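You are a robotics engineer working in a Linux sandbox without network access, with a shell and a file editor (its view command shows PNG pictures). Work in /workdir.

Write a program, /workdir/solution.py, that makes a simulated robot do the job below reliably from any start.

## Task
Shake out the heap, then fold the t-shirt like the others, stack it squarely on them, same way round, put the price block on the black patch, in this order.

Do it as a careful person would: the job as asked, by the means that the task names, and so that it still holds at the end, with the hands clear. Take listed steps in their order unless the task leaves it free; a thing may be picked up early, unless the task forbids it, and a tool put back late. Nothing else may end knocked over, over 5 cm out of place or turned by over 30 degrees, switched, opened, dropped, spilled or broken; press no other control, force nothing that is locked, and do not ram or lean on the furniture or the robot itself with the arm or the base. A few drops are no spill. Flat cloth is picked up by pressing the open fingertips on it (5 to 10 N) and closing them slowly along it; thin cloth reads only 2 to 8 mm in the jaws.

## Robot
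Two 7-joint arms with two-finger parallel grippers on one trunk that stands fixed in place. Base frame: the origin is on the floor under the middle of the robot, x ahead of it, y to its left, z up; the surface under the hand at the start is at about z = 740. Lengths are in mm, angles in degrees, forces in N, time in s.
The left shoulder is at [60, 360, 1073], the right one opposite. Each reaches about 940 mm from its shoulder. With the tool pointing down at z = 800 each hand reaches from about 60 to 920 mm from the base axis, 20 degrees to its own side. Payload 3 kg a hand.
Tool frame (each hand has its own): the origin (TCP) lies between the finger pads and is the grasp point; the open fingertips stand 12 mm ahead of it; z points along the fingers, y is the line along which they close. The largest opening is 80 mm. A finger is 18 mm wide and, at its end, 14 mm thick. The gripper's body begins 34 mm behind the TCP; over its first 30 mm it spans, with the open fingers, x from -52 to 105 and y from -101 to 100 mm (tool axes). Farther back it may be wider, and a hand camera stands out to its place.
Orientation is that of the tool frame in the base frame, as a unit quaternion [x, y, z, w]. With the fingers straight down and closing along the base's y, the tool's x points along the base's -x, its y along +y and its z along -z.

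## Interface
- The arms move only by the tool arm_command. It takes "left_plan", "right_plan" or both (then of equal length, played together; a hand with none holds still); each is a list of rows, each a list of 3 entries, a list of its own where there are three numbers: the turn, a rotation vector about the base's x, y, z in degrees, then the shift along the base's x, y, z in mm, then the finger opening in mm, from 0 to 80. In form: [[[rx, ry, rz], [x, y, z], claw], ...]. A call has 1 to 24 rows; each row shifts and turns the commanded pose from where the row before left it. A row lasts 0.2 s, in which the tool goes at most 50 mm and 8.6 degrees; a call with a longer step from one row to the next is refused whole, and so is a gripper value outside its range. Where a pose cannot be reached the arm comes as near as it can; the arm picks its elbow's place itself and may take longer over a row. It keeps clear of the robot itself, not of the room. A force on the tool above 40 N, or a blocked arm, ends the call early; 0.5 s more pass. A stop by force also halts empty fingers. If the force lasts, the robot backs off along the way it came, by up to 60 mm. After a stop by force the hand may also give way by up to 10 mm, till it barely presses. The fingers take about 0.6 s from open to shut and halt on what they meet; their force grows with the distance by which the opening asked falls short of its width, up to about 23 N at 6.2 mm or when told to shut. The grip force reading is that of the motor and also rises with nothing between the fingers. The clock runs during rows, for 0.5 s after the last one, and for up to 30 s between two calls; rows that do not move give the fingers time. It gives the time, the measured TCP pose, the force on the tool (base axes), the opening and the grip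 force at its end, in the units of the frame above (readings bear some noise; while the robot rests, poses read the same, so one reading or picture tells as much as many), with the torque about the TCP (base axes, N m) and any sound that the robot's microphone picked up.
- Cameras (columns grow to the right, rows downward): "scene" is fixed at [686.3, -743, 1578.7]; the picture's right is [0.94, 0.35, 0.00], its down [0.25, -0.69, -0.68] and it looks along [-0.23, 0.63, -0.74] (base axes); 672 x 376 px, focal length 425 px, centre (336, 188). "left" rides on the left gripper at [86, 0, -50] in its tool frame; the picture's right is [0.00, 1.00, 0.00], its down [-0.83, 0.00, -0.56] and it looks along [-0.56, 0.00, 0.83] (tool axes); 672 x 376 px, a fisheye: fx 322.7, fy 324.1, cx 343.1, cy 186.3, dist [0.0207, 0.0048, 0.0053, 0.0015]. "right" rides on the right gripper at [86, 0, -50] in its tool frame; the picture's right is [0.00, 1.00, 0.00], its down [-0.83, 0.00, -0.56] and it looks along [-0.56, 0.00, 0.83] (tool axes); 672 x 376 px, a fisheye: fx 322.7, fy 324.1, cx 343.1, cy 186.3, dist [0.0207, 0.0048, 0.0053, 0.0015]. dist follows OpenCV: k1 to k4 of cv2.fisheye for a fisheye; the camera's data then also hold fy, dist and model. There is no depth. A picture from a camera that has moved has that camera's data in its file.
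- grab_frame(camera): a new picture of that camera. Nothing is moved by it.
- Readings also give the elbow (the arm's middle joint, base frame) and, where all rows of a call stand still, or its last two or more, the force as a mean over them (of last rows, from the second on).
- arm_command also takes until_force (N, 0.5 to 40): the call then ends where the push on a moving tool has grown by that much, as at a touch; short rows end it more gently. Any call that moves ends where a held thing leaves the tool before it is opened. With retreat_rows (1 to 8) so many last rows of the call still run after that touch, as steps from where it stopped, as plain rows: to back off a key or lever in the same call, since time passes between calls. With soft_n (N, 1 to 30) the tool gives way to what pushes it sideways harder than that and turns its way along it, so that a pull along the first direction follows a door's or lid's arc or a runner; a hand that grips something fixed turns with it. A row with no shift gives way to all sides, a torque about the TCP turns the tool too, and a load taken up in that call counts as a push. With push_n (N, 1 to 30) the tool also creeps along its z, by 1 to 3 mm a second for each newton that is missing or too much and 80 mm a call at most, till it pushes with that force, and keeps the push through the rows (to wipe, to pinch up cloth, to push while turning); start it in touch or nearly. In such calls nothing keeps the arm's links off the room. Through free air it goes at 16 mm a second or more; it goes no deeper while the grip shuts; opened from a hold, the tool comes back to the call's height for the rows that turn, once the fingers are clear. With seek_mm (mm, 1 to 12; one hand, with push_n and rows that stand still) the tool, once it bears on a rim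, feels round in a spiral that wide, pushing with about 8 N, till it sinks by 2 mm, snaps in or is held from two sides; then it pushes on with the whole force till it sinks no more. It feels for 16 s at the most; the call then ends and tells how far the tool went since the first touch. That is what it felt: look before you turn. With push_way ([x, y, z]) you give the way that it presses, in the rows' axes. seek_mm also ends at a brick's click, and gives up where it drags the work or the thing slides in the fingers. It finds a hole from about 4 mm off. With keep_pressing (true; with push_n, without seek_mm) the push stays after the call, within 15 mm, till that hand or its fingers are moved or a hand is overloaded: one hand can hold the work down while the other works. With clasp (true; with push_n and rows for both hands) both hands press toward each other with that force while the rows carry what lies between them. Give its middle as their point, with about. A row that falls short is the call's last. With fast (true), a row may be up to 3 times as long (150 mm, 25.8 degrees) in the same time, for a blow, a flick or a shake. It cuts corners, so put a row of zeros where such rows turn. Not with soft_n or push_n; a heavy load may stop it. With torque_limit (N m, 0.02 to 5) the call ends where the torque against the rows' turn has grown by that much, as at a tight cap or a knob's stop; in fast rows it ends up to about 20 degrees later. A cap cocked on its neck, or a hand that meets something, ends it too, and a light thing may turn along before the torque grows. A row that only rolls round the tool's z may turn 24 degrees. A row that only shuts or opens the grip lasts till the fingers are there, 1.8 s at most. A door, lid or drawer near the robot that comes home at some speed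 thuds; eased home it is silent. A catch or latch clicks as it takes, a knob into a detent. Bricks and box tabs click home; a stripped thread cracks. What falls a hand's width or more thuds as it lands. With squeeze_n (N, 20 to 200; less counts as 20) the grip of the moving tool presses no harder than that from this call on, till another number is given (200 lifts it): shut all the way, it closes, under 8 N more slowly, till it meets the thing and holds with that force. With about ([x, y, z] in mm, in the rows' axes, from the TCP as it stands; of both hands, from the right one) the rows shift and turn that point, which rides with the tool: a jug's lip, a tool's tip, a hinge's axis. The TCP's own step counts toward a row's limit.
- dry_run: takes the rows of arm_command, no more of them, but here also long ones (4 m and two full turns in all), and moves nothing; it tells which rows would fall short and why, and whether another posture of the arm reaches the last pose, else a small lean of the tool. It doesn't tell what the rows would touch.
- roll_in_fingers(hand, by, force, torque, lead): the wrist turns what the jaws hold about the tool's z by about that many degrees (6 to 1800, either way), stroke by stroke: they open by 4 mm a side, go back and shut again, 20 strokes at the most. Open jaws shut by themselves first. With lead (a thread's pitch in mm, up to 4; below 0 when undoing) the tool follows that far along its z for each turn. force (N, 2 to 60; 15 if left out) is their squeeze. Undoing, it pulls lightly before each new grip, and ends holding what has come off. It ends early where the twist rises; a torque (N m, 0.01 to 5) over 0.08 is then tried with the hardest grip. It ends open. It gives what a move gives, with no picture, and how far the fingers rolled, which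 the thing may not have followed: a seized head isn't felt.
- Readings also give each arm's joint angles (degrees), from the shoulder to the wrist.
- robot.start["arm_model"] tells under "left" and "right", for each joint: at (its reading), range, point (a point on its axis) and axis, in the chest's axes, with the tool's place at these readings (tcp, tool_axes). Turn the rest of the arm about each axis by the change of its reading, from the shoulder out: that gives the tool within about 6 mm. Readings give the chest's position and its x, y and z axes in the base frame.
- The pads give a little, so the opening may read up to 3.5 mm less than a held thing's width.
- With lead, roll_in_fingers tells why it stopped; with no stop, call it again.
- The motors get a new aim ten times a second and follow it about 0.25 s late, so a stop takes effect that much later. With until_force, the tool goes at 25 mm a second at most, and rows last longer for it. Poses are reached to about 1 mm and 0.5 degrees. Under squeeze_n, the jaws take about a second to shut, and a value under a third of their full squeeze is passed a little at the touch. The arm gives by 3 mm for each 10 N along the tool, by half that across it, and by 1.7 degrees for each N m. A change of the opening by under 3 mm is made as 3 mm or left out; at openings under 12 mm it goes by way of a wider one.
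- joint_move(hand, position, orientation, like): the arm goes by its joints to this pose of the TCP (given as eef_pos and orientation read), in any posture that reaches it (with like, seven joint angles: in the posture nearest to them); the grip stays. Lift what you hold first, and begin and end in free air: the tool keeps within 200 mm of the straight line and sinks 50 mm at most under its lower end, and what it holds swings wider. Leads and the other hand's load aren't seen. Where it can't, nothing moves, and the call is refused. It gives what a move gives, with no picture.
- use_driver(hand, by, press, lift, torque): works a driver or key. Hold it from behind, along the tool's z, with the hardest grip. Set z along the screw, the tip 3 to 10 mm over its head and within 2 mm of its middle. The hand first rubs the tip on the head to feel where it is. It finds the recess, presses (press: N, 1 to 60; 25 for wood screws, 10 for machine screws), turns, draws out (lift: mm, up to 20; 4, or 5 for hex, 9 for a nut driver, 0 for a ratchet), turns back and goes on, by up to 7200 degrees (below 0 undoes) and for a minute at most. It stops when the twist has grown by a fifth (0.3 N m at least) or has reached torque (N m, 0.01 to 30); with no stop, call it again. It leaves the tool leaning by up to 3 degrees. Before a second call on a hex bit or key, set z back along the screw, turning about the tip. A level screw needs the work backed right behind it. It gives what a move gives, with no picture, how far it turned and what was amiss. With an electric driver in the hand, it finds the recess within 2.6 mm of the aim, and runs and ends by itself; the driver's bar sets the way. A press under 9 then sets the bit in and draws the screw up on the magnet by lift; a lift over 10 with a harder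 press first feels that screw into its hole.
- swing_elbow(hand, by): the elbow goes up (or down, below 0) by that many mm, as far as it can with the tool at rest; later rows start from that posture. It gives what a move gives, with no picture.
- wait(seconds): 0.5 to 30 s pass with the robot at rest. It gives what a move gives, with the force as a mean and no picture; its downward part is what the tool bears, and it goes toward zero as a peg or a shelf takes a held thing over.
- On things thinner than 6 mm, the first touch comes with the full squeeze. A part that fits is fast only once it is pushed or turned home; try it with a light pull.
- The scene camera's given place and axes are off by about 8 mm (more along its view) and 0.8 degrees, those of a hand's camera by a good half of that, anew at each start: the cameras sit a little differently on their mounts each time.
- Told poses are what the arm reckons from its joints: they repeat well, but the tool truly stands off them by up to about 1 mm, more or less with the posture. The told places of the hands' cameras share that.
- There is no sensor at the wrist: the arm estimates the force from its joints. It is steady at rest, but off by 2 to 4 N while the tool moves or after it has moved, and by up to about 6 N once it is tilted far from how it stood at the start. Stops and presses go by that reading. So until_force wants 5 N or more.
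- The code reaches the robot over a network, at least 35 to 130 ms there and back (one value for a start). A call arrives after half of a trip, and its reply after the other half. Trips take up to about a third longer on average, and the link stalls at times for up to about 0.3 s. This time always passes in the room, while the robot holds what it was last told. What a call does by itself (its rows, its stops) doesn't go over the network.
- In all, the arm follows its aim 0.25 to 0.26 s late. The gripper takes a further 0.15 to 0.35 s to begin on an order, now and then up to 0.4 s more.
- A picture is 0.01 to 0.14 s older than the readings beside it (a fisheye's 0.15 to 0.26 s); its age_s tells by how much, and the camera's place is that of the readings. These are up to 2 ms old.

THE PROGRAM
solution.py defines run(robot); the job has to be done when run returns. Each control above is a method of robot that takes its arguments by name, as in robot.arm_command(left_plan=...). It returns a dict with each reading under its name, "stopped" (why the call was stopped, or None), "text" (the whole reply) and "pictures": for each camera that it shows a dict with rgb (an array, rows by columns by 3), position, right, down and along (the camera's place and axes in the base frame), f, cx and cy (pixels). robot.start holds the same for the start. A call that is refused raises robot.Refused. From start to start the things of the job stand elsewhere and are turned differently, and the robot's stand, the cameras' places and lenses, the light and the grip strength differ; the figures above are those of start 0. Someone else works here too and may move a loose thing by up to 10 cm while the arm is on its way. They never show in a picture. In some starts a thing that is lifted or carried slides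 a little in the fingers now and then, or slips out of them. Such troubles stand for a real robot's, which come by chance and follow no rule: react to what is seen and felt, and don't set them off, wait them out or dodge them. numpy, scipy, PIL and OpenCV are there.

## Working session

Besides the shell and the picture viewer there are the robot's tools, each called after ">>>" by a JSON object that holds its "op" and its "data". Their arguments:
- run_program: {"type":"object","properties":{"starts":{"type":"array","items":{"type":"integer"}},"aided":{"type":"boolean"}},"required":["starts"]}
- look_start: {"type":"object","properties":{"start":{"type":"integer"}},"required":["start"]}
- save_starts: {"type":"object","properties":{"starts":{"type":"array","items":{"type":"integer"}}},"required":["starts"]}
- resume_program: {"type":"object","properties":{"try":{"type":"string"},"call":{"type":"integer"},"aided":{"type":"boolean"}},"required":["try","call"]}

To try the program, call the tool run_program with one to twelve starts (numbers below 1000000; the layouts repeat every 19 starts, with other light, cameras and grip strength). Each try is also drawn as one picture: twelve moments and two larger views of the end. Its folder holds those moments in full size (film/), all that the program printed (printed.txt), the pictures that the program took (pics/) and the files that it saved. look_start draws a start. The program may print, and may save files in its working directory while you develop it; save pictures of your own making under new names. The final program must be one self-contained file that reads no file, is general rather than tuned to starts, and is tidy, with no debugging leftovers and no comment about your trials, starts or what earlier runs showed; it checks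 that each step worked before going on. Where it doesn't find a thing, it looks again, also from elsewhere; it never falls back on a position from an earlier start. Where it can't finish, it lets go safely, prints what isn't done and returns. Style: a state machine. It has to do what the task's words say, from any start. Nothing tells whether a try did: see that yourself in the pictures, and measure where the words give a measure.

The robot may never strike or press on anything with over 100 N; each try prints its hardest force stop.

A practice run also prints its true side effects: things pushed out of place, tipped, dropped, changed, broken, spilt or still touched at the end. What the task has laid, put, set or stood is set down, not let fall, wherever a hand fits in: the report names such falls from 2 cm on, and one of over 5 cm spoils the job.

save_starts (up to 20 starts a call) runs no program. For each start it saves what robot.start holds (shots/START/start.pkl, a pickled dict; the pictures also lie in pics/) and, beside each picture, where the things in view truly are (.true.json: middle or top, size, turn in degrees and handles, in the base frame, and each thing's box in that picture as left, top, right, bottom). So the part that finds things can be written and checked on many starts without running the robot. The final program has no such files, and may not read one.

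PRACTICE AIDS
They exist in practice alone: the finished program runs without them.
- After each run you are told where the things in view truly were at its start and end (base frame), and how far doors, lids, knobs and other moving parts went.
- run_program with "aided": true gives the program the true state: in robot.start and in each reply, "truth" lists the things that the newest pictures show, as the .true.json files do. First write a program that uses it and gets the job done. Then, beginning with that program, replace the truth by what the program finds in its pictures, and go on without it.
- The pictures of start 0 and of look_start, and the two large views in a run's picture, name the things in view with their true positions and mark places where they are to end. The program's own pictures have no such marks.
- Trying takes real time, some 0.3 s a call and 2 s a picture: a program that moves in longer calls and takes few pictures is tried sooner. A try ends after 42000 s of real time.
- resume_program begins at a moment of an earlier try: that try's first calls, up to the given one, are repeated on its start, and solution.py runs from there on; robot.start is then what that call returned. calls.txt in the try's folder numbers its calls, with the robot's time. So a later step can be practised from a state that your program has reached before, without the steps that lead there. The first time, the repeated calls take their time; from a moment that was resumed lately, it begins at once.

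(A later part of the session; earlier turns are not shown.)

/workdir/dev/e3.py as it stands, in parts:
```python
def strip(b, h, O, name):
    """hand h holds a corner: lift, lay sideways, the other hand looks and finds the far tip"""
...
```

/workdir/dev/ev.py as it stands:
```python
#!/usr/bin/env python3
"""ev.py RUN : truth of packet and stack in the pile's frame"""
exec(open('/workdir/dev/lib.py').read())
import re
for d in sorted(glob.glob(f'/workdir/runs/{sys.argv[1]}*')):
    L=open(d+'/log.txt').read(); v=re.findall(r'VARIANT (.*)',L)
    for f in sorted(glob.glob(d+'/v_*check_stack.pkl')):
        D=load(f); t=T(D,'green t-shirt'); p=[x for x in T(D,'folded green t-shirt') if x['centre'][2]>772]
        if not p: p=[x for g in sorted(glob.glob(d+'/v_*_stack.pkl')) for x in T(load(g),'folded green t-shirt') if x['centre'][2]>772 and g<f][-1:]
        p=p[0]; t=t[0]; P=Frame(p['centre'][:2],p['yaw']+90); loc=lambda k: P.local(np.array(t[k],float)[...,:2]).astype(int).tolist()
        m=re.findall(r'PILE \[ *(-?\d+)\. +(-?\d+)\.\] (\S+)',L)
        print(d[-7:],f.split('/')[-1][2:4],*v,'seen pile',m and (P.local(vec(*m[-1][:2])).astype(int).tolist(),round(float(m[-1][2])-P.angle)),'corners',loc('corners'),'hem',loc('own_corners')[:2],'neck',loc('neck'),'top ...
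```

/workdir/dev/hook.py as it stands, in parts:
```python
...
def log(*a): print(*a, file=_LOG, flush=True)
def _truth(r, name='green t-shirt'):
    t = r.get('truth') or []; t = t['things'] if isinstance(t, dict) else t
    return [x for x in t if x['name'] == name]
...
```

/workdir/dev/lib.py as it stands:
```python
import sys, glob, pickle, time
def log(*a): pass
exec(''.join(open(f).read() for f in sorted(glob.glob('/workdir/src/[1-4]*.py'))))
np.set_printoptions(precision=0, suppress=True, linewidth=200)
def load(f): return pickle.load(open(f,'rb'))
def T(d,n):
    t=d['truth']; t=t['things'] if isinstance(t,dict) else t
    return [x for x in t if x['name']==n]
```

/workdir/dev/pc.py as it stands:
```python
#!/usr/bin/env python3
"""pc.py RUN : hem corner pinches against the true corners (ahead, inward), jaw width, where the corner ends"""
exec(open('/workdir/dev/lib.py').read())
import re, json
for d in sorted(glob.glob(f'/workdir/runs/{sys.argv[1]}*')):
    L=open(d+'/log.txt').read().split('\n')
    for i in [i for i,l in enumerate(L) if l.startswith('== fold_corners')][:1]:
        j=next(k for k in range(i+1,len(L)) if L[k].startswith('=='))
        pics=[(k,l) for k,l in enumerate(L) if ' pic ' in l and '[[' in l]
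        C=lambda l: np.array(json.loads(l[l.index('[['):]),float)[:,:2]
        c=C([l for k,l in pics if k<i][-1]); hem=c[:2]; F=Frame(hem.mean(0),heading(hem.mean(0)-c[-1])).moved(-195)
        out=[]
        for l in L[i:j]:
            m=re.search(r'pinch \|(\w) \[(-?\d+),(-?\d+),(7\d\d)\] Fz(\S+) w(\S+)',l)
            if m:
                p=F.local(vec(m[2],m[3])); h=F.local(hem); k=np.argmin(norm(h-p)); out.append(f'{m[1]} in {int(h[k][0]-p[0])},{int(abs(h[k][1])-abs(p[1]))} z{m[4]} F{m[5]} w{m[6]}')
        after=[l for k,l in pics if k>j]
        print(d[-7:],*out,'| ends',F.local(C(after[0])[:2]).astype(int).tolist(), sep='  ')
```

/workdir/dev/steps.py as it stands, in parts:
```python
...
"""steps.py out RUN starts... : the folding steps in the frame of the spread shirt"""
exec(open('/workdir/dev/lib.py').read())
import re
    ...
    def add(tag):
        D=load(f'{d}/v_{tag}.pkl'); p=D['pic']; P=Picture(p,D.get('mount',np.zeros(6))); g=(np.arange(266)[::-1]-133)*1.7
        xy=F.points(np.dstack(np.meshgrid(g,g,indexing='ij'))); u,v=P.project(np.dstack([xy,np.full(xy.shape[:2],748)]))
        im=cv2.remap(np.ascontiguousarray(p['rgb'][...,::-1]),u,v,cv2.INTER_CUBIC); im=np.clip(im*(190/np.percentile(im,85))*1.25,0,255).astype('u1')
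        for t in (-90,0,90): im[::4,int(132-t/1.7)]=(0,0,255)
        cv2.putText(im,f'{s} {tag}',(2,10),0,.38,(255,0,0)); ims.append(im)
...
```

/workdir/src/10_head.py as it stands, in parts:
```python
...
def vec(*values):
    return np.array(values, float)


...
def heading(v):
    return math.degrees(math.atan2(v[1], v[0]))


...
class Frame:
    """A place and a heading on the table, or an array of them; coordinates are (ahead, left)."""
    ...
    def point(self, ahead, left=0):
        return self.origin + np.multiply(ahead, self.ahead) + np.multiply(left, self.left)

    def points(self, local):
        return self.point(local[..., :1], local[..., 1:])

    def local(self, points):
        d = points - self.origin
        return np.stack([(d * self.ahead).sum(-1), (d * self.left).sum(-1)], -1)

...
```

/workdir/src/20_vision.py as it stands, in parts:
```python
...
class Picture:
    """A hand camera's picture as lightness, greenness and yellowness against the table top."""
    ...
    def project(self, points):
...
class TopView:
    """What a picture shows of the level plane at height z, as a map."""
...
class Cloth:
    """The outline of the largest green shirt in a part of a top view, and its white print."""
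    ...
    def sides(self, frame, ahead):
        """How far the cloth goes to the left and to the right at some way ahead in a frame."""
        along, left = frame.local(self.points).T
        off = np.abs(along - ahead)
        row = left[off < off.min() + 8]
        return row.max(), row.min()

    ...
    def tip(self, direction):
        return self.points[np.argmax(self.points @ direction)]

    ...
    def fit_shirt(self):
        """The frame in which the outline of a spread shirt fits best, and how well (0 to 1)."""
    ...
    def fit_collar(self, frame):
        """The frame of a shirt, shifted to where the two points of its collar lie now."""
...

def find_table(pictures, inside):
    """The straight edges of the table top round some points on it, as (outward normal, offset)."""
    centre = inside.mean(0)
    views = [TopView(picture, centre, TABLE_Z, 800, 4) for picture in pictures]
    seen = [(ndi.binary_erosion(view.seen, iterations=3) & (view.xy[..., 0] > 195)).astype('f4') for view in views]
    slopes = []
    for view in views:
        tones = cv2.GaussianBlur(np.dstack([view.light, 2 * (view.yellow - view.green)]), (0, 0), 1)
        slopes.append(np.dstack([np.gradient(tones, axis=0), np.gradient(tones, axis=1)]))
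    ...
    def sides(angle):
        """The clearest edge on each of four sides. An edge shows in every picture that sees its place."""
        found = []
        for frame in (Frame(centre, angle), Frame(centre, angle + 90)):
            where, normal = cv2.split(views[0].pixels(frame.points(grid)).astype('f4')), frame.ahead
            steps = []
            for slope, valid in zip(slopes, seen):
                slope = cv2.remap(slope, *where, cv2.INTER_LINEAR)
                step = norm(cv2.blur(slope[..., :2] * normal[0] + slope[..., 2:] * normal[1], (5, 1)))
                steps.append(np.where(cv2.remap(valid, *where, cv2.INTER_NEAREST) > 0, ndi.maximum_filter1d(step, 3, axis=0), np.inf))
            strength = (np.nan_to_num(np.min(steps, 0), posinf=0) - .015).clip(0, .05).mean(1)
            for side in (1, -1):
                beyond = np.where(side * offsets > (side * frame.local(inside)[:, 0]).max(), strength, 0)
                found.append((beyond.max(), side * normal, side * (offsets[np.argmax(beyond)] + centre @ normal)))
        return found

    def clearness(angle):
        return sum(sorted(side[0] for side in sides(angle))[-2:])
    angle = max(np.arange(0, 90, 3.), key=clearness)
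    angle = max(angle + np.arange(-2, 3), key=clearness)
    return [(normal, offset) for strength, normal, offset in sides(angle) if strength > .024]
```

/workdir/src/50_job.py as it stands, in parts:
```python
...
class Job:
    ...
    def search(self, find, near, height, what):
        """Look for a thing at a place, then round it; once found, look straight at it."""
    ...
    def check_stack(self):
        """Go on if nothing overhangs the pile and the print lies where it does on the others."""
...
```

View /tmp/a.png

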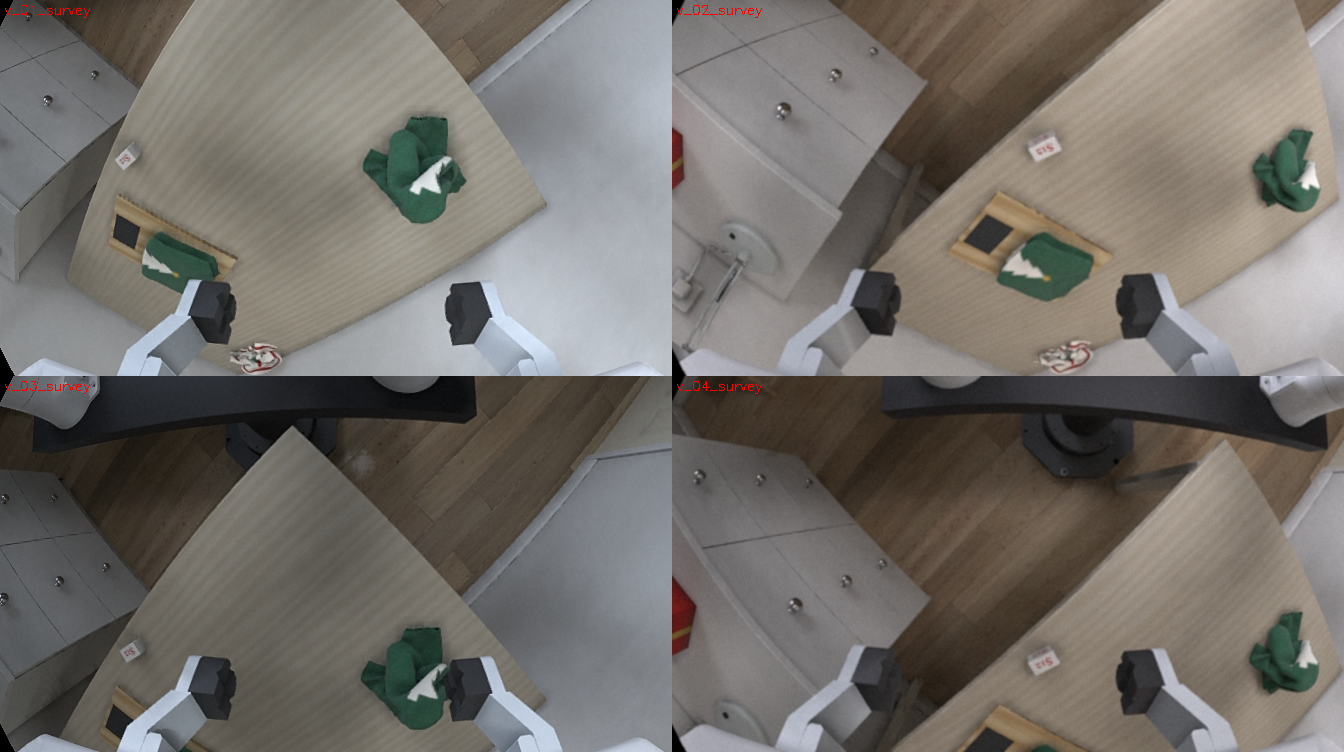

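```bash
cd /workdir && cat > /tmp/p.py <<'E'
exec(open('/workdir/dev/lib.py').read())
src=open('/workdir/src/20_vision.py').read(); src=src[src.index('def find_table'):]
src=src.replace("maximum_filter1d(step, 3,","maximum_filter1d(step, K,").replace("return [(normal, offset) for strength, normal, offset in sides(angle) if strength > .024]","return sides(angle)")
exec(src)
R={}
ds=sorted(glob.glob('/workdir/runs/04[45]*')+glob.glob('/workdir/runs/039*'))
for d in ds:
    f=sorted(glob.glob(d+'/job_*.pkl'))
    J=load(f[0]); home=Frame(*J['home']); blk=Frame(*J['block'])
    D=[load(x) for x in sorted(glob.glob(d+'/v_0[1-4]_survey.pkl'))]; P=[Picture(x['pic']) for x in D]
    heap=np.array([T(x,'green t-shirt') for x in D if T(x,'green t-shirt')][0][0]['centre'][:2])
    o=[]
    for K in (3,7):
        S=find_table(P,np.array([heap,home.origin,home.point(165),blk.origin]))
        S=sorted(S,key=lambda s: (heading(s[1])-home.angle+45)%360)
        o.append(' '.join(f'{int(s[0]*1000):2d}:{int(s[2]-home.origin@s[1]):3d}' for s in S)+f' a{heading(S[0][1]):.0f}')
    print(d[-12:],*o,sep=' | ',flush=True)
E
time python3 /tmp/p.py
```

```text
/039_start57 | 35:682 36:747 49:117 35:564 a0 | 32:672 38:747 49:119 32:556 a-2
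/039_start58 | 35:697 37:765 49: 82 16:122 a44 | 40:701 37:772 49: 86 21:119 a43
/039_start59 | 22:713 33:761 49: 94 17: 78 a0 | 23:694 33:761 49:101 21:134 a-2
/039_start61 | 28:696 39:788 49: 87 18:103 a44 | 30:688 39:787 49: 91 20:100 a43
/039_start63 | 39:701 36:752 49:102 34:547 a-1 | 40:715 38:747 49:100 38:564 a1
/039_start64 | 39:692 17:755 49:107 35:552 a1 | 40:696 32:745 49:103 36:558 a2
/039_start66 | 34:685 33:769 49:114 16:126 a46 | 38:674 34:762 49:129 18:113 a45
/039_start68 | 32:658 38:812 49:137 35:503 a-1 | 36:650 39:813 49:141 34:502 a-2
/039_start69 | 21:681 33:764 49:102 32:519 a0 | 20:670 38:776 49:109 30:511 a-2
/039_start73 | 25:703 36:752 49:100 19:123 a0 | 31:688 37:762 49:107 20:125 a-1
/039_start74 | 48:693 35:752 49:110 19:123 a45 | 49:689 36:744 49:114 21:127 a45
/039_start75 | 26:710 37:735 49: 89 21:116 a45 | 25:704 38:743 49: 91 22:112 a43
/044_start76 | 38:661 35:735 49:118 28:544 a-1 | 41:676 34:728 49:123 32:559 a1
/044_start77 | 45:705 37:751 49: 78 19:116 a45 | 47:701 38:743 49: 86 20:120 a45
/044_start78 | 29:693 24:755 49: 90 17: 68 a0 | 32:681 38:757 49: 94 21:118 a-1
/044_start79 | 39:658 39:779 49:137 17:104 a45 | 40:662 39:775 49:145 20:104 a45
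/044_start81 | 42:687 36:788 48:120 20:127 a45 | 45:687 37:781 48:124 20:126 a46
/044_start82 | 40:686 38:738 49: 97 32:553 a-1 | 42:683 38:740 49: 92 33:551 a-2
/044_start84 | 46:669 36:740 49:118 15: 83 a45 | 47:672 36:738 49:123 17: 81 a46
/044_start86 | 28:685 34:778 49:102 19:105 a45 | 35:681 34:776 49:106 20:115 a44
/044_start87 | 38:665 32:794 49:134 38:513 a1 | 39:673 34:792 49:130 39:515 a2
/044_start90 | 37:685 35:773 49:114 36:526 a0 | 37:670 39:789 49:121 33:522 a-2
/044_start91 | 35:653 39:778 49:130 17:101 a45 | 43:665 40:770 49:138 19: 81 a45
/044_start92 | 31:697 38:746 49: 98 19:129 a0 | 27:667 39:754 49:100 19:125 a-2
045_start100 | 33:666 24:790 47:125 20:109 a45 | 34:674 38:790 47:125 20:113 a45
045_start101 | 34:687 38:746 49:100 28:557 a-1 | 40:679 39:749 49:104 30:550 a-2
045_start102 | 37:705 22:759 49:106 29:564 a1 | 34:687 38:768 49:116 29:555 a-2
045_start103 | 36:671 38:748 49:120 16: 87 a44 | 36:671 39:740 49:128 19:131 a44
045_start104 | 41:672 31:777 49:119 20:118 a45 | 41:668 35:769 49:127 20:118 a45
/045_start93 | 44:683 37:746 49:112 20:117 a45 | 46:686 38:736 49:113 21:111 a46
/045_start94 | 20:729 37:732 49: 66 20:119 a46 | 22:714 38:722 49: 77 21:109 a45
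/045_start95 | 35:687 30:731 49:116 32:572 a1 | 34:673 36:741 49:122 30:558 a-2
/045_start96 | 45:713 37:755 49: 78 20:120 a45 | 45:705 38:747 49: 86 20:112 a45
/045_start97 | 29:717 38:763 49: 86 17: 72 a0 | 29:698 39:767 49: 93 21:124 a-2
/045_start98 | 40:652 38:771 22:123 15: 92 a45 | 43:644 38:763 49:123 18: 68 a45
/045_start99 | 43:712 37:781 48: 91 20:118 a45 | 43:712 37:781 49: 87 21:122 a45
real	0m49.664s
user	0m49.785s
sys	0m0.397s
```

```bash
cd /workdir && grep -H MOUNT runs/045*/log.txt | cut -c10-220; cat > dev/cal.py <<'E'
#!/usr/bin/env python3
"""cal.py RUN : neck by vision less truth, without and with the fitted mounts"""
exec(open('/workdir/dev/lib.py').read())
import re
for d in sorted(glob.glob(f'/workdir/runs/{sys.argv[1]}*')):
    L=open(d+'/log.txt').read(); i=L.find('== fold_corners')
    if i<0: continue
    tag,cam=re.findall(r'pic (\S+) (\S+)',L[:i])[-1]; D=load(f'{d}/v_{tag}.pkl'); t=T(D,'green t-shirt')[0]; o=[]
    for m in (np.zeros(6),D['mount']):
        c=Cloth(TopView(Picture(D['pic'],m),t['centre'],744)); F,_=c.fit_shirt(); f=c.fit_collar(F)
        o.append([np.round(f.local(np.array(t['neck'][:2]))+(179,0)).astype(int).tolist()]+[np.round(F.local(np.array(t['own_corners'][k][:2]))-F.local(c.tip(F.ahead+(1-2*k)*F.left))).astype(int).tolist() for k in (0,1)])
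    print(d[-7:],cam[0],*o)
E
python3 dev/cal.py 045; python3 dev/pc.py 045; python3 dev/ev.py 045
```

```text
start100/log.txt:MOUNT [5.12, 1.79, 1.43, -0.74, -0.68, 0.4, -0.61, 0.6, -9.5, 0.18, 0.66, 0.72] [132 104 134 109] [0.36, 0.68] 28
start101/log.txt:MOUNT [-0.68, 1.41, -0.98, -0.74, 0.07, 0.45, 3.65, 5.51, 2.7, 0.04, 0.36, -0.1] [156 139 147 135] [0.16, 0.3] 26
start102/log.txt:MOUNT [0.06, -0.13, 0.63, -0.16, 0.45, 0.57, 0.3, -1.86, 10.56, -0.35, 0.36, -0.2] [149 125 152 136] [0.3, 0.54] 28
start103/log.txt:MOUNT [-0.65, -2.54, 2.87, -0.19, 0.24, 0.18, 3.14, 3.51, 0.89, -0.21, -1.07, 0.74] [138 111 155 131] [0.33, 0.67] 26
start104/log.txt:MOUNT [0.3, -0.64, -2.05, 0.39, -0.11, 0.81, -4.97, 0.81, 4.88, -0.55, -0.29, 1.06] [142 109 150 133] [0.69, 1.23] 25
start93/log.txt:MOUNT [-1.73, 0.48, 5.12, -0.14, 0.37, 0.01, 1.51, -1.07, 0.69, -0.59, -0.25, 0.23] [145 111 153 133] [0.29, 0.69] 22
start94/log.txt:MOUNT [-2.51, -1.26, -0.45, 0.27, 0.56, 0.06, 3.44, -4.92, 0.38, -0.59, 0.04, 0.19] [131 105 138 133] [0.71, 1.67] 20
start95/log.txt:MOUNT [-0.02, -2.7, 3.53, -0.35, 0.45, -0.15, -1.8, -0.82, -1.66, -0.54, 0.27, -0.33] [143 133 149 137] [0.25, 0.46] 21
start96/log.txt:MOUNT [3.68, 1.33, 4.55, -0.19, -0.27, -0.04, 2.99, 1.77, -2.56, 0.01, 0.27, -0.35] [136 106 150 127] [0.49, 0.98] 22
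start97/log.txt:MOUNT [1.11, 1.57, -0.07, 0.54, 0.2, 0.06, 0.52, -0.03, 1.45, -0.08, -0.03, -0.43] [157 138 141 135] [0.29, 0.5] 14
start98/log.txt:MOUNT [1.84, -1.43, -3.1, 0.1, -0.16, 0.26, -0.16, -1.18, 1.78, -0.85, 0.38, -0.23] [145 135 160 143] [0.2, 0.43] 28
start99/log.txt:MOUNT [2.25, -1.49, 0.51, -0.09, 0.07, -0.51, -3.71, -4.37, 4.98, -0.16, 0.49, -0.02] [144 114 154 132] [0.27, 0.75] 25
tart100 l [[5, 1], [5, 0], [7, 2]] [[-5, 0], [-7, 3], [-1, 5]]
tart101 l [[-1, -2], [12, -8], [4, -5]] [[-7, 1], [4, -6], [-6, 1]]
tart102 l [[-6, 1], [1, 3], [-6, 1]] [[-10, -4], [-3, -1], [-6, 1]]
tart103 l [[-6, 1], [-13, 8], [-7, 5]] [[-6, 1], [-9, 5], [-4, 4]]
tart104 l [[-12, -1], [-11, 0], [0, 0]] [[-7, -2], [-9, 3], [9, 8]]
start93 l [[-3, -2], [-5, 6], [-3, 3]] [[-7, -4], [-5, 6], [-3, 1]]
start94 l [[-13, 3], [-3, 4], [-7, -3]] [[-7, 1], [2, 2], [-2, -5]]
start95 l [[0, 4], [4, -3], [-5, 2]] [[-4, 1], [0, -5], [-9, -4]]
start96 l [[0, 5], [7, 0], [1, 0]] [[-5, 4], [5, -1], [1, 0]]
start97 r [[-4, 0], [0, -4], [-4, -4]] [[-6, 0], [4, -8], [-4, -4]]
start98 l [[-10, 4], [4, 11], [10, -5]] [[-7, 2], [4, 9], [12, -5]]
start99 l [[-10, 0], [-2, 7], [-7, 5]] [[-9, -1], [0, 3], [-7, 1]]
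tart100  l in 0,5 z755 F4.1 w2.6  r in 5,0 z755 F4.9 w1.8  | ends  [[193, 41], [203, -47]]
tart101  l in 10,0 z754 F3.5 w2.3  r in 3,-1 z755 F3.6 w0.0  | ends  [[210, 135], [207, -141]]
tart102  l in 2,3 z755 F3.3 w2.5  r in 0,1 z755 F1.5 w0.0  | ends  [[188, 37], [199, -147]]
tart103  l in -5,10 z755 F3.5 w2.9  r in 4,0 z755 F2.9 w0.0  | ends  [[191, 25], [205, -149]]
tart104  l in -2,7 z755 F2.6 w4.6  r in 12,-1 z755 F1.5 w2.4  | ends  [[190, 45], [197, -33]]
start93  l in 0,9 z754 F2.4 w2.9  r in 4,3 z755 F3.3 w2.4  | ends  [[201, 33], [204, -46]]
start94  l in 9,5 z754 F2.0 w2.5  l in 4,7 z754 F2.3 w2.2  | ends  [[192, 44], [200, -46]]
start95  l in 7,-3 z755 F1.7 w2.3  r in -1,6 z755 F3.2 w2.6  | ends  [[185, 30], [177, -40]]
start96  l in 11,2 z754 F2.0 w3.0  l in 7,3 z755 F1.0 w2.3  | ends  [[185, 26], [191, -35]]
start97  l in 9,-5 z755 F2.5 w2.3  r in 2,7 z755 F3.5 w2.6  | ends  [[190, 39], [189, -44]]
start98  l in 10,11 z754 F4.0 w3.1  r in 18,6 z755 F2.0 w2.2  | ends  [[199, 63], [215, -51]]
start99  l in 5,4 z755 F3.5 w2.5  r in -1,3 z755 F4.4 w2.5  | ends  [[183, 23], [190, -39]]
tart100 40 seen pile ([1, 0], -1) corners [[-90, -84], [94, -80], [95, 89], [-86, 91]] hem [[82, 59], [53, -108]] neck [101, 3] top 822 mid [-3, -1]
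tart101 41 seen pile ([-1, 0], 0) corners [[-97, 80], [-100, -79], [84, -90], [78, 90]] hem [[73, 78], [65, -101]] neck [89, -15] top 824 mid [-10, -2]
tart102 49 seen pile ([0, 0], -1) corners [[-101, -86], [91, -78], [92, 83], [-99, 89]] hem [[64, 90], [56, -69]] neck [96, -2] top 822 mid [-12, 5]
tart104 42 seen pile ([-2, -2], -1) corners [[-94, -94], [74, -107], [84, 101], [-88, 85]] hem [[86, 70], [71, -104]] neck [96, -12] top 821 mid [-4, -4]
start93 39 seen pile ([1, 0], 0) corners [[-94, -97], [87, -107], [103, 70], [-88, 90]] hem [[71, 102], [64, -86]] neck [106, -16] top 821 mid [-2, -3]
start94 43 seen pile ([-3, 0], 1) corners [[-92, -87], [80, -88], [75, 111], [-96, 79]] hem [[79, 104], [76, -68]] neck [93, 1] top 823 mid [-7, 1]
start95 36 seen pile ([-1, 0], 0) corners [[-98, 72], [-91, -87], [92, -86], [69, 97]] hem [[75, 77], [71, -67]] neck [94, -12] top 824 mid [-9, -4]
start96 50 seen pile ([-3, -1], 0) corners [[-92, -94], [64, -123], [81, 80], [-94, 80]] hem [[72, 72], [64, -123]] neck [91, -2] top 822 mid [-10, -7]
start97 38 seen pile ([0, -1], 0) corners [[-91, 90], [-88, -92], [76, -108], [85, 91]] hem [[72, 83], [69, -110]] neck [98, 8] top 823 mid [-6, 1]
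start99 40 seen pile ([2, 0], 1) corners [[-94, -91], [89, -84], [78, 92], [-87, 88]] hem [[81, 70], [71, -72]] neck [93, -8] top 824 mid [-8, -5]
```

```bash
cd /workdir; cat dev/tr.py; python3 dev/tr.py 045;  python3 dev/steps.py /tmp/a.png 6 045 93 94 96 97 100 104
```

```text
#!/usr/bin/env python3
"""tr.py RUN : hem corners (ahead from the neck, left, z) through the folding"""
exec(open('/workdir/dev/lib.py').read())
import re
for d in sorted(glob.glob(f'/workdir/runs/{sys.argv[1]}*')):
    L=open(d+'/log.txt').read().split('\n'); out=[]; last=None; n=0
    for l in L:
        m=re.match(r'#\d+ pic (\S+) \S+ \S+ \S+ (\[\[.*\]\])',l)
        if m: last=(m[1],np.array(eval(m[2]),float))
        m=re.match(r'(STRIP|PACKET) \[ *(-?\d+)\. +(-?\d+)\.\] (\S+) (\d+) ?(\d+)?',l)
        if m and last and not last[0].endswith('stack'):
            F=Frame((float(m[2]),float(m[3])),float(m[4])); p=F.local(last[1][:,:2]).astype(int)
            out.append(f"{m[1][0]}{m[5]}{'x'+m[6] if m[6] else ''} L{p[0,0]},{p[0,1]},{last[1][0,2]-740:.0f} R{p[1,0]},{p[1,1]},{last[1][1,2]-740:.0f}")
            if m[1]=='PACKET': break
    print(d[-2:],' | '.join(out[-4:]))
00 S0 L155,139,11 R181,-47,9 | S176 L148,152,10 R176,-35,9 | S179 L183,30,27 R176,-37,9 | P194x193 L-87,38,6 R-80,-46,8
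01 S0 L194,69,13 R175,-53,16 | S174 L193,65,14 R183,-90,12 | S175 L194,65,14 R181,-12,6 | P186x180 L-91,54,6 R-81,-28,5
02 S0 L168,43,13 R169,-39,17 | S0 L181,64,11 R170,-43,17 | S176 L182,53,11 R162,-45,16 | P200x193 L-87,61,5 R-71,-51,7
03 S0 L164,34,11 R181,-45,16 | S0 L164,27,10 R181,-49,16 | S194 L166,46,10 R182,-31,16 | P193x211 L-76,37,6 R-80,-48,7
04 S0 L161,60,16 R171,-17,14 | S0 L159,37,11 R171,-21,14 | S169 L160,36,10 R170,-20,11 | P185x191 L-75,26,6 R-86,-35,5
93 S0 L171,43,16 R177,-36,14 | S0 L165,37,15 R174,-43,14 | S179 L166,49,15 R179,-32,12 | P197x199 L-81,50,9 R-78,-49,7
94 S0 L171,43,12 R179,-47,16 | S0 L166,34,9 R176,-56,16 | S163 L168,39,9 R182,-41,15 | P188x189 L-90,50,6 R-89,-48,6
95 S0 L170,33,15 R162,-37,16 | S0 L165,16,6 R158,-46,16 | S165 L168,16,11 R166,-39,5 | P191x174 L-87,24,6 R-82,-35,11
96 S0 L170,20,9 R175,-42,15 | S0 L163,13,10 R169,-49,15 | S171 L163,8,9 R164,-53,6 | P194x194 L-79,39,6 R-84,-50,15
97 S0 L175,39,15 R174,-44,16 | S0 L169,39,16 R169,-50,16 | S174 L172,39,16 R167,-44,16 | P190x191 L-90,48,6 R-81,-56,6
98 S164 L129,157,2 R185,-76,12 | S165 L185,59,19 R184,-68,6 | S166 L190,42,17 R189,-66,5 | P181x183 L-93,39,16 R-67,-65,31
99 S0 L161,34,14 R170,-29,14 | S0 L159,25,13 R170,-33,14 | S178 L159,23,13 R164,-33,10 | P190x194 L-79,30,6 R-81,-39,6
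```

View /tmp/a.png

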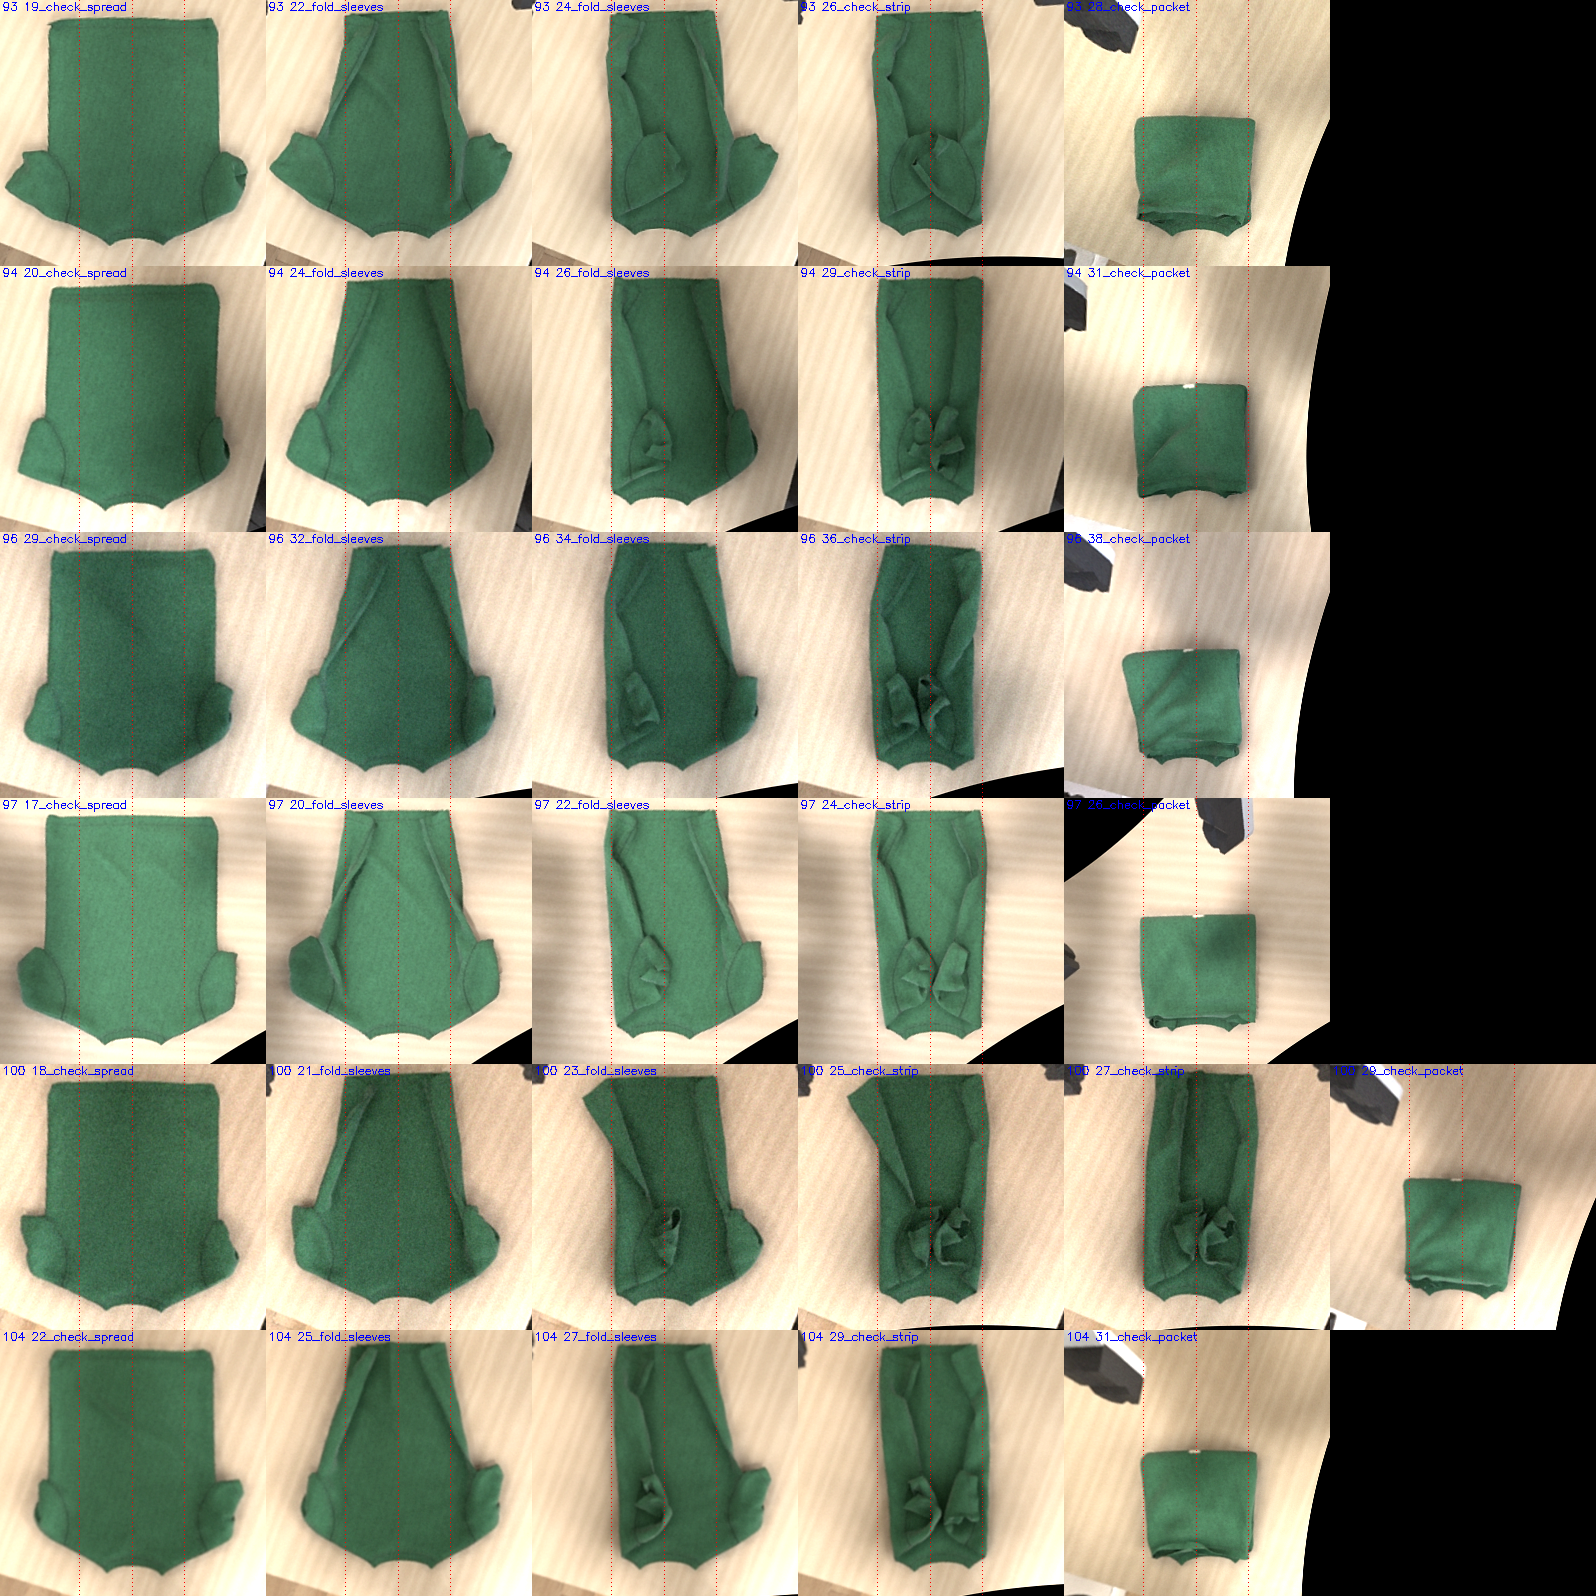

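```bash
cd /workdir && cat > dev/st.py <<'E'
#!/usr/bin/env python3
"""st.py out RUN [starts] : the last check_stack picture of each start in the pile's frame, beside the hanging packet"""
exec(open('/workdir/dev/lib.py').read())
ims=[]
for d in sorted(glob.glob(f'/workdir/runs/{sys.argv[2]}*'),key=lambda d:int(d.split('start')[1])):
    if sys.argv[3:] and d.split('start')[1] not in sys.argv[3:]: continue
    for f in sorted(glob.glob(d+'/v_*check_stack.pkl')):
        D=load(f); J=[j for j in sorted(glob.glob(d+'/job_*check_stack.pkl'))]; k=sorted(glob.glob(d+'/v_*check_stack.pkl')).index(f)
        F=Frame(*load(J[min(k,len(J)-1)])['pile']); P=Picture(D['pic'],D.get('mount',np.zeros(6))); g=(np.arange(320)[::-1]-160)*.9
        xy=F.points(np.dstack(np.meshgrid(g,g,indexing='ij'))); u,v=P.project(np.dstack([xy,np.full(xy.shape[:2],802)]))
        im=cv2.remap(np.ascontiguousarray(D['pic']['rgb'][...,::-1]),u,v,cv2.INTER_CUBIC); im=np.clip(im*(200/np.percentile(im,85))*1.25,0,255).astype('u1')
        for t in (-90,90): im[49:270:4,int(159-t/.9)]=(0,0,255)
        for t in (-99.5,99.5): im[int(159-t/.9),59:260:4]=(0,0,255)
        cv2.putText(im,d.split('start')[1],(2,12),0,.5,(255,0,0)); ims.append(im)
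n=min(4,len(ims))
while len(ims)%n: ims.append(np.zeros_like(ims[0]))
cv2.imwrite(sys.argv[1],np.vstack([np.hstack(ims[i:i+n]) for i in range(0,len(ims),n)]))
E
python3 dev/st.py /tmp/a.png 045; grep -h 'stack scene' runs/045*/log.txt; grep -H '^STACK' runs/045*/log.txt | cut -c10-
```

```text
#207 pic 39_stack scene 1022.0 0.1 [[799, 95, 838], [854, -40, 851], [824, 21, 910], [818, 62, 912], [845, 58, 822]]
#212 pic 40_stack scene 1020.0 0.11 [[693, -209, 843], [727, -348, 837], [702, -258, 903], [719, -298, 911], [726, -291, 825]]
#270 pic 48_stack scene 1022.0 0.1 [[732, -160, 838], [726, -302, 849], [717, -251, 922], [732, -194, 877], [745, -237, 821]]
#234 pic 41_stack scene 1023.0 0.11 [[830, 126, 843], [885, -36, 841], [873, 7, 896], [829, 87, 925], [861, 62, 830]]
#198 pic 38_stack scene 1023.0 0.1 [[884, 102, 851], [921, -45, 851], [895, 26, 905], [924, -1, 897], [927, 14, 822]]
#230 pic 42_stack scene 1022.0 0.11 [[779, 250, 839], [826, 101, 837], [828, 113, 897], [799, 181, 895], [826, 171, 827]]
#175 pic 35_stack scene 1022.0 0.1 [[727, -211, 836], [730, -335, 843], [733, -319, 907], [731, -236, 911], [760, -291, 827]]
#288 pic 49_stack scene 1025.0 0.1 [[843, 120, 846], [883, -39, 841], [854, 27, 897], [840, 91, 907], [888, 58, 829]]
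#192 pic 37_stack scene 1020.0 0.11 [[742, -206, 842], [749, -368, 840], [739, -324, 878], [731, -256, 905], [776, -277, 825]]
#206 pic 39_stack scene 1020.0 0.09 [[826, 129, 843], [887, 19, 847], [874, 49, 889], [893, 52, 919], [876, 73, 830]]
start100/log.txt:STACK [-101. -105.] [97. 98.] print 4316 [-49.  13.]
start101/log.txt:STACK [-102. -105.] [98. 99.] print 3852 [-60.  -2.]
start102/log.txt:STACK [-109.  -98.] [101. 102.] print 4276 [-57.  -4.]
start104/log.txt:STACK [ -98. -104.] [99. 97.] print 4164 [-49.   4.]
start93/log.txt:STACK [-103. -104.] [ 95. 101.] print 4016 [-45.   0.]
start94/log.txt:STACK [-103.  -98.] [92. 98.] print 4216 [-58.   4.]
start95/log.txt:STACK [-101.  -98.] [101.  98.] print 3984 [-58.  -9.]
start96/log.txt:STACK [-103. -114.] [92. 88.] print 3916 [-52. -15.]
start97/log.txt:STACK [-100. -109.] [106. 104.] print 3704 [-54.   2.]
start99/log.txt:STACK [-104. -102.] [93. 92.] print 4064 [-59.  -4.]
```

View /tmp/a.png

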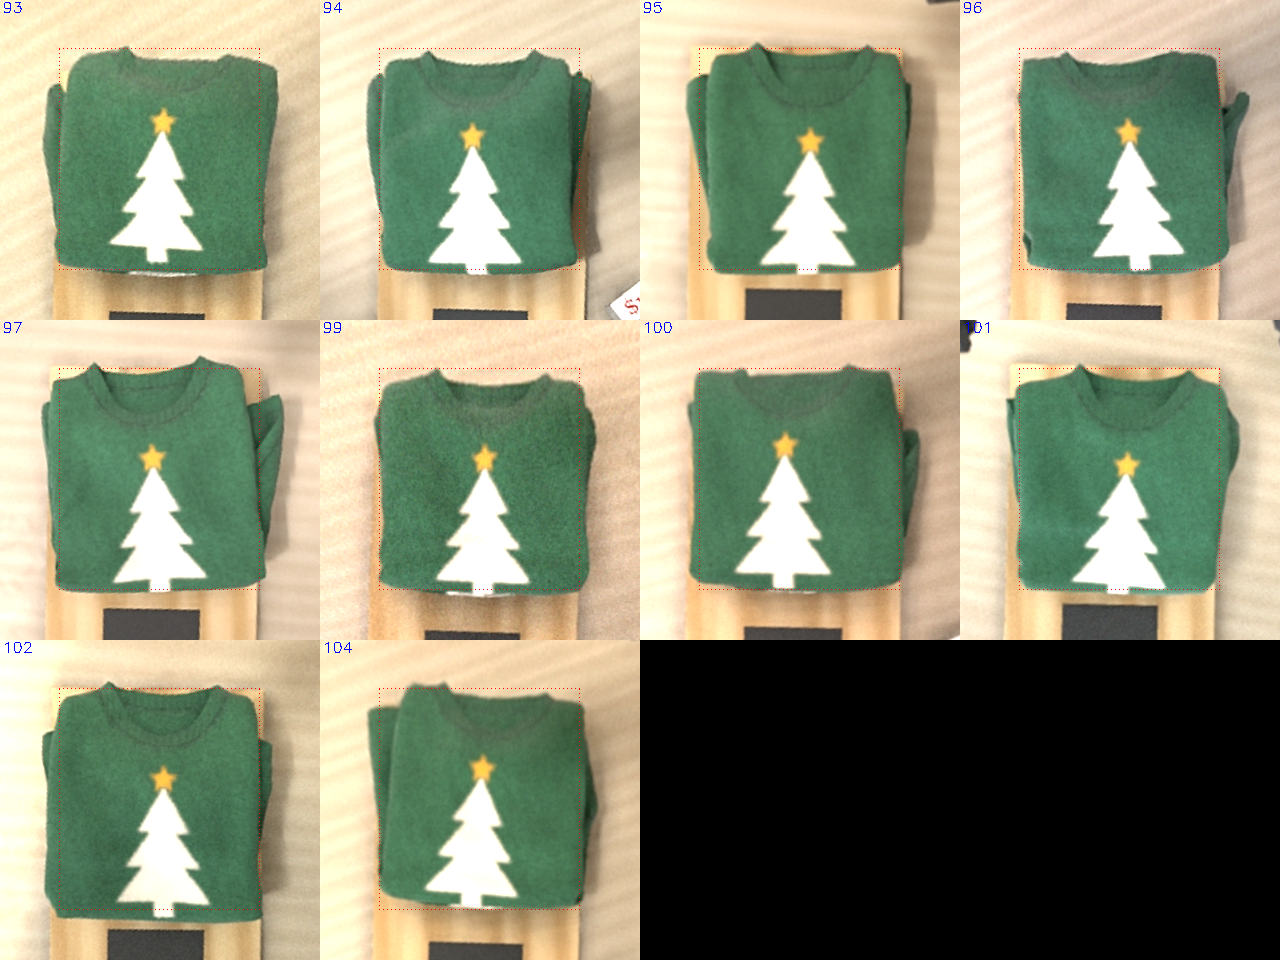

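```bash
cd /workdir && cat > dev/fl.py <<'E'
#!/usr/bin/env python3
"""fl.py RUN... : hem corners' distance from the middle: on the table, hanging (with splay), stacked; outline of the stack"""
exec(open('/workdir/dev/lib.py').read())
import re, json
for run in sys.argv[1:]:
  for d in sorted(glob.glob(f'/workdir/runs/{run}*'),key=lambda d:int(d.split('start')[1])):
    L=open(d+'/log.txt').read(); i=L.rfind('== stack')
    if i<0 or '== check_stack' not in L[i:]: continue
    v=re.findall(r'VARIANT (.*)',L); L=L[i:]; C=lambda pat: np.array(json.loads(re.findall(pat+r' \S+ \S+ (\[\[.*\]\])',L)[0]),float)
    m=re.search(r'PILE \[ *(-?\d+)\. +(-?\d+)\.\] (\S+)',L); P=Frame(vec(m[1],m[2]),float(m[3]))
    m=re.search(r'PACKET \[ *(-?\d+)\. +(-?\d+)\.\] (\S+) (\d+) (\d+)',L); K=Frame(vec(m[1],m[2]),float(m[3]))
    w=re.findall(r'pinch \|l \S+ \S+ w(\S+) .*w(\S+) q',L)
    a=K.local(C(r'pic \S+_stack right')[:2,:2])[:,1]; c=C(r'pic \S+check_stack right'); s=re.search(r'STACK (\[.*?\]) (\[.*?\])',L)
    hang=C('stack scene') if 'stack scene' in L else np.zeros((5,3)); h=P.local(hang[:,:2])
    print(d[-12:].strip('/'),*v,f'{m[4]}x{m[5]}','w',w[1] if len(w)>1 else '','table',a,'hang',h[:2,1],'fwd',h[:2,0]-h[4,0],'end',P.local(c[:2,:2])[:,1],'z',c[:2,2],s and s[1]+s[2])
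E
python3 dev/fl.py 039 044 045; grep -n -A22 'def press_sides' dev/src_039/50_job.py; python3 dev/st.py /tmp/a.png 044
```

```text
039_start57 dabs 187x197 w ('6.3', '6.1') table [ 24. -67.] hang [ 43. -90.] fwd [-16. -40.] end [  40. -109.] z [802. 758.] [ -92. -107.][101. 100.]
039_start58 none 192x201 w ('2.8', '6.2') table [ 18. -81.] hang [ 40. -96.] fwd [-31. -38.] end [  45. -113.] z [800. 774.] [ -97. -109.][99. 98.]
039_start59 dabs 196x198 w ('6.5', '6.8') table [ 20. -38.] hang [ 57. -50.] fwd [-19. -26.] end [ 66. -50.] z [801. 800.] [-115.  -97.][ 92. 101.]
039_start61 dabs 188x187 w ('6.7', '5.9') table [ 43. -74.] hang [ 56. -95.] fwd [-28. -36.] end [  56. -113.] z [798. 768.] [-103. -108.][97. 94.]
039_start63 none 198x195 w ('6.7', '9.0') table [ 29. -46.] hang [ 64. -63.] fwd [-13. -28.] end [ 62. -80.] z [799. 804.] [-121. -106.][87. 95.]
039_start64 none 188x204 w ('7.6', '6.5') table [ 47. -78.] hang [ 63. -70.] fwd [-26. -74.] end [ 67. -79.] z [799. 794.] [-108. -104.][ 96. 106.]
039_start66 none 196x187 w ('5.9', '5.9') table [ 17. -44.] hang [ 51. -64.] fwd [-25. -17.] end [ 57. -76.] z [798. 799.] [-113.  -98.][86. 94.]
039_start69 none 183x185 w ('7.7', '7.9') table [ 51. -72.] hang [ 58. -80.] fwd [-23. -28.] end [  71. -106.] z [798. 792.] [-109. -103.][90. 99.]
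039_start75 dabs 185x192 w ('6.0', '6.8') table [ 30. -68.] hang [ 52. -95.] fwd [-20. -26.] end [  54. -101.] z [801. 768.] [-103. -104.][87. 92.]
044_start76 (168, 45) 184x188 w ('8.3', '6.9') table [ 30. -30.] hang [ 76. -65.] fwd [-12. -19.] end [ 87. -74.] z [801. 803.] [-107.  -87.][ 80. 111.]
044_start77 (182, 43) 191x184 w ('6.5', '5.9') table [ 30. -22.] hang [ 73. -49.] fwd [-19. -25.] end [ 81. -50.] z [796. 807.] [-102. -101.][95. 93.]
044_start78 (168, 45) 188x192 w ('8.4', '8.1') table [ 13. -49.] hang [ 61. -66.] fwd [-24. -25.] end [ 65. -70.] z [800. 798.] [-100.  -96.][94. 91.]
044_start79 (168, 45) 199x189 w ('6.7', '7.0') table [  3. -49.] hang [ 61. -66.] fwd [-18. -23.] end [ 71. -71.] z [798. 801.] [-106.  -92.][102.  98.]
044_start84 (182, 43) 189x189 w ('7.5', '6.9') table [ 23. -45.] hang [ 61. -72.] fwd [-22. -32.] end [ 71. -86.] z [797. 807.] [-106.  -91.][ 89. 103.]
044_start86 (182, 43) 190x197 w ('8.8', '8.8') table [ 29. -75.] hang [ 80. -89.] fwd [-17. -28.] end [  74. -106.] z [787. 794.] [ -98. -101.][91. 94.]
044_start87 (182, 43) 187x197 w ('7.6', '7.2') table [ 16. -49.] hang [ 40. -63.] fwd [-29. -18.] end [ 46. -74.] z [799. 797.] [-109.  -99.][ 88. 101.]
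044_start90 (182, 43) 198x196 w ('6.4', '5.6') table [ 14. -35.] hang [ 52. -82.] fwd [-24. -39.] end [ 58. -85.] z [800. 793.] [-107. -106.][102.  95.]
044_start91 (182, 43) 191x197 w ('7.7', '5.4') table [ 71. -77.] hang [ 88. -56.] fwd [-34. -10.] end [100. -45.] z [777. 807.] [-101.  -95.][ 92. 100.]
044_start92 (182, 43) 185x172 w ('7.2', '8.0') table [ 23. -34.] hang [ 37. -59.] fwd [-27. -27.] end [ 38. -69.] z [802. 802.] [-104.  -94.][89. 92.]
045_start93 197x198 w ('5.4', '6.7') table [ 52. -48.] hang [ 86. -66.] fwd [-22. -19.] end [103. -86.] z [794. 799.] [-103. -104.][ 95. 101.]
045_start94 187x188 w ('6.2', '7.3') table [ 51. -48.] hang [ 91. -65.] fwd [-20. -22.] end [103. -70.] z [791. 800.] [-103.  -98.][92. 98.]
045_start95 192x174 w ('5.2', '5.8') table [ 27. -33.] hang [ 70. -54.] fwd [-31. -31.] end [ 78. -67.] z [798. 800.] [-101.  -98.][101.  98.]
045_start96 193x195 w ('5.9', '5.3') table [ 38. -51.] hang [ 70. -93.] fwd [-26. -32.] end [  73. -123.] z [805. 788.] [-103. -114.][92. 88.]
045_start97 191x191 w ('6.1', '5.9') table [ 47. -57.] hang [ 77. -85.] fwd [-33. -29.] end [  85. -109.] z [798. 793.] [-100. -109.][106. 104.]
045_start99 189x194 w ('7.3', '7.0') table [ 31. -39.] hang [ 62. -64.] fwd [-20. -14.] end [ 70. -73.] z [798. 799.] [-104. -102.][93. 92.]
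045_start100 194x194 w ('6.2', '5.8') table [ 40. -45.] hang [ 54. -91.] fwd [-26. -33.] end [  61. -108.] z [800. 766.] [-101. -105.][97. 98.]
045_start101 187x181 w ('5.9', '5.9') table [ 54. -30.] hang [ 70. -72.] fwd [-23.  -6.] end [  79. -101.] z [801. 795.] [-102. -105.][98. 99.]
045_start102 200x193 w ('6.8', '6.9') table [ 64. -49.] hang [ 73. -69.] fwd [-13. -19.] end [ 91. -69.] z [799. 799.] [-109.  -98.][101. 102.]
045_start104 186x191 w ('5.9', '6.6') table [ 27. -36.] hang [  67. -104.] fwd [ -7. -11.] end [  74. -101.] z [798. 754.] [ -98. -104.][99. 97.]
447:    def press_sides(self):
448-        """Crease the long folds with the fingertips, so that they stay shut when the shirt is lifted."""
449-        arms, shirt = self.arms, self.shirt
450-
451-        def both(ahead, z, apart=67):
452-            left, right = self.cloth.sides(shirt, ahead)
453-            half = max((left - right) / 2 - 10, apart)
454-            return {hand: Pose(at(shirt.point(ahead, (left + right) / 2 + side * half), z), shirt.angle - 90 * side,
455-                               -SPLAY * side * shirt.left, 22)
456-                    for hand, side in SIDE.items()}
457-        end = shirt.local(self.cloth.points)[:, 0].max()
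458-        if DABS:
459-            arms.rise(HANDS, 900).to(both(end - DABS[0], 930, 150)).to(both(end - DABS[0], 815))
460-        for back in DABS:
461-            arms.to(both(end - back, 785)).to(both(end - back, 768)).to(both(end - back, 754), 7).grip(HANDS, 22).to(both(end - back, 785))
462-        arms.go()
463-        return self.fold_half
464-
465-    def fold_half(self):
466-        """Bring the hem up to the collar."""
467-        shirt = self.shirt
468-        self.tucks += 1
469-        _, half = self.pinch_far_edge(shirt, 753, 36, {LEFT: SPLAY, RIGHT: SPLAY})
```

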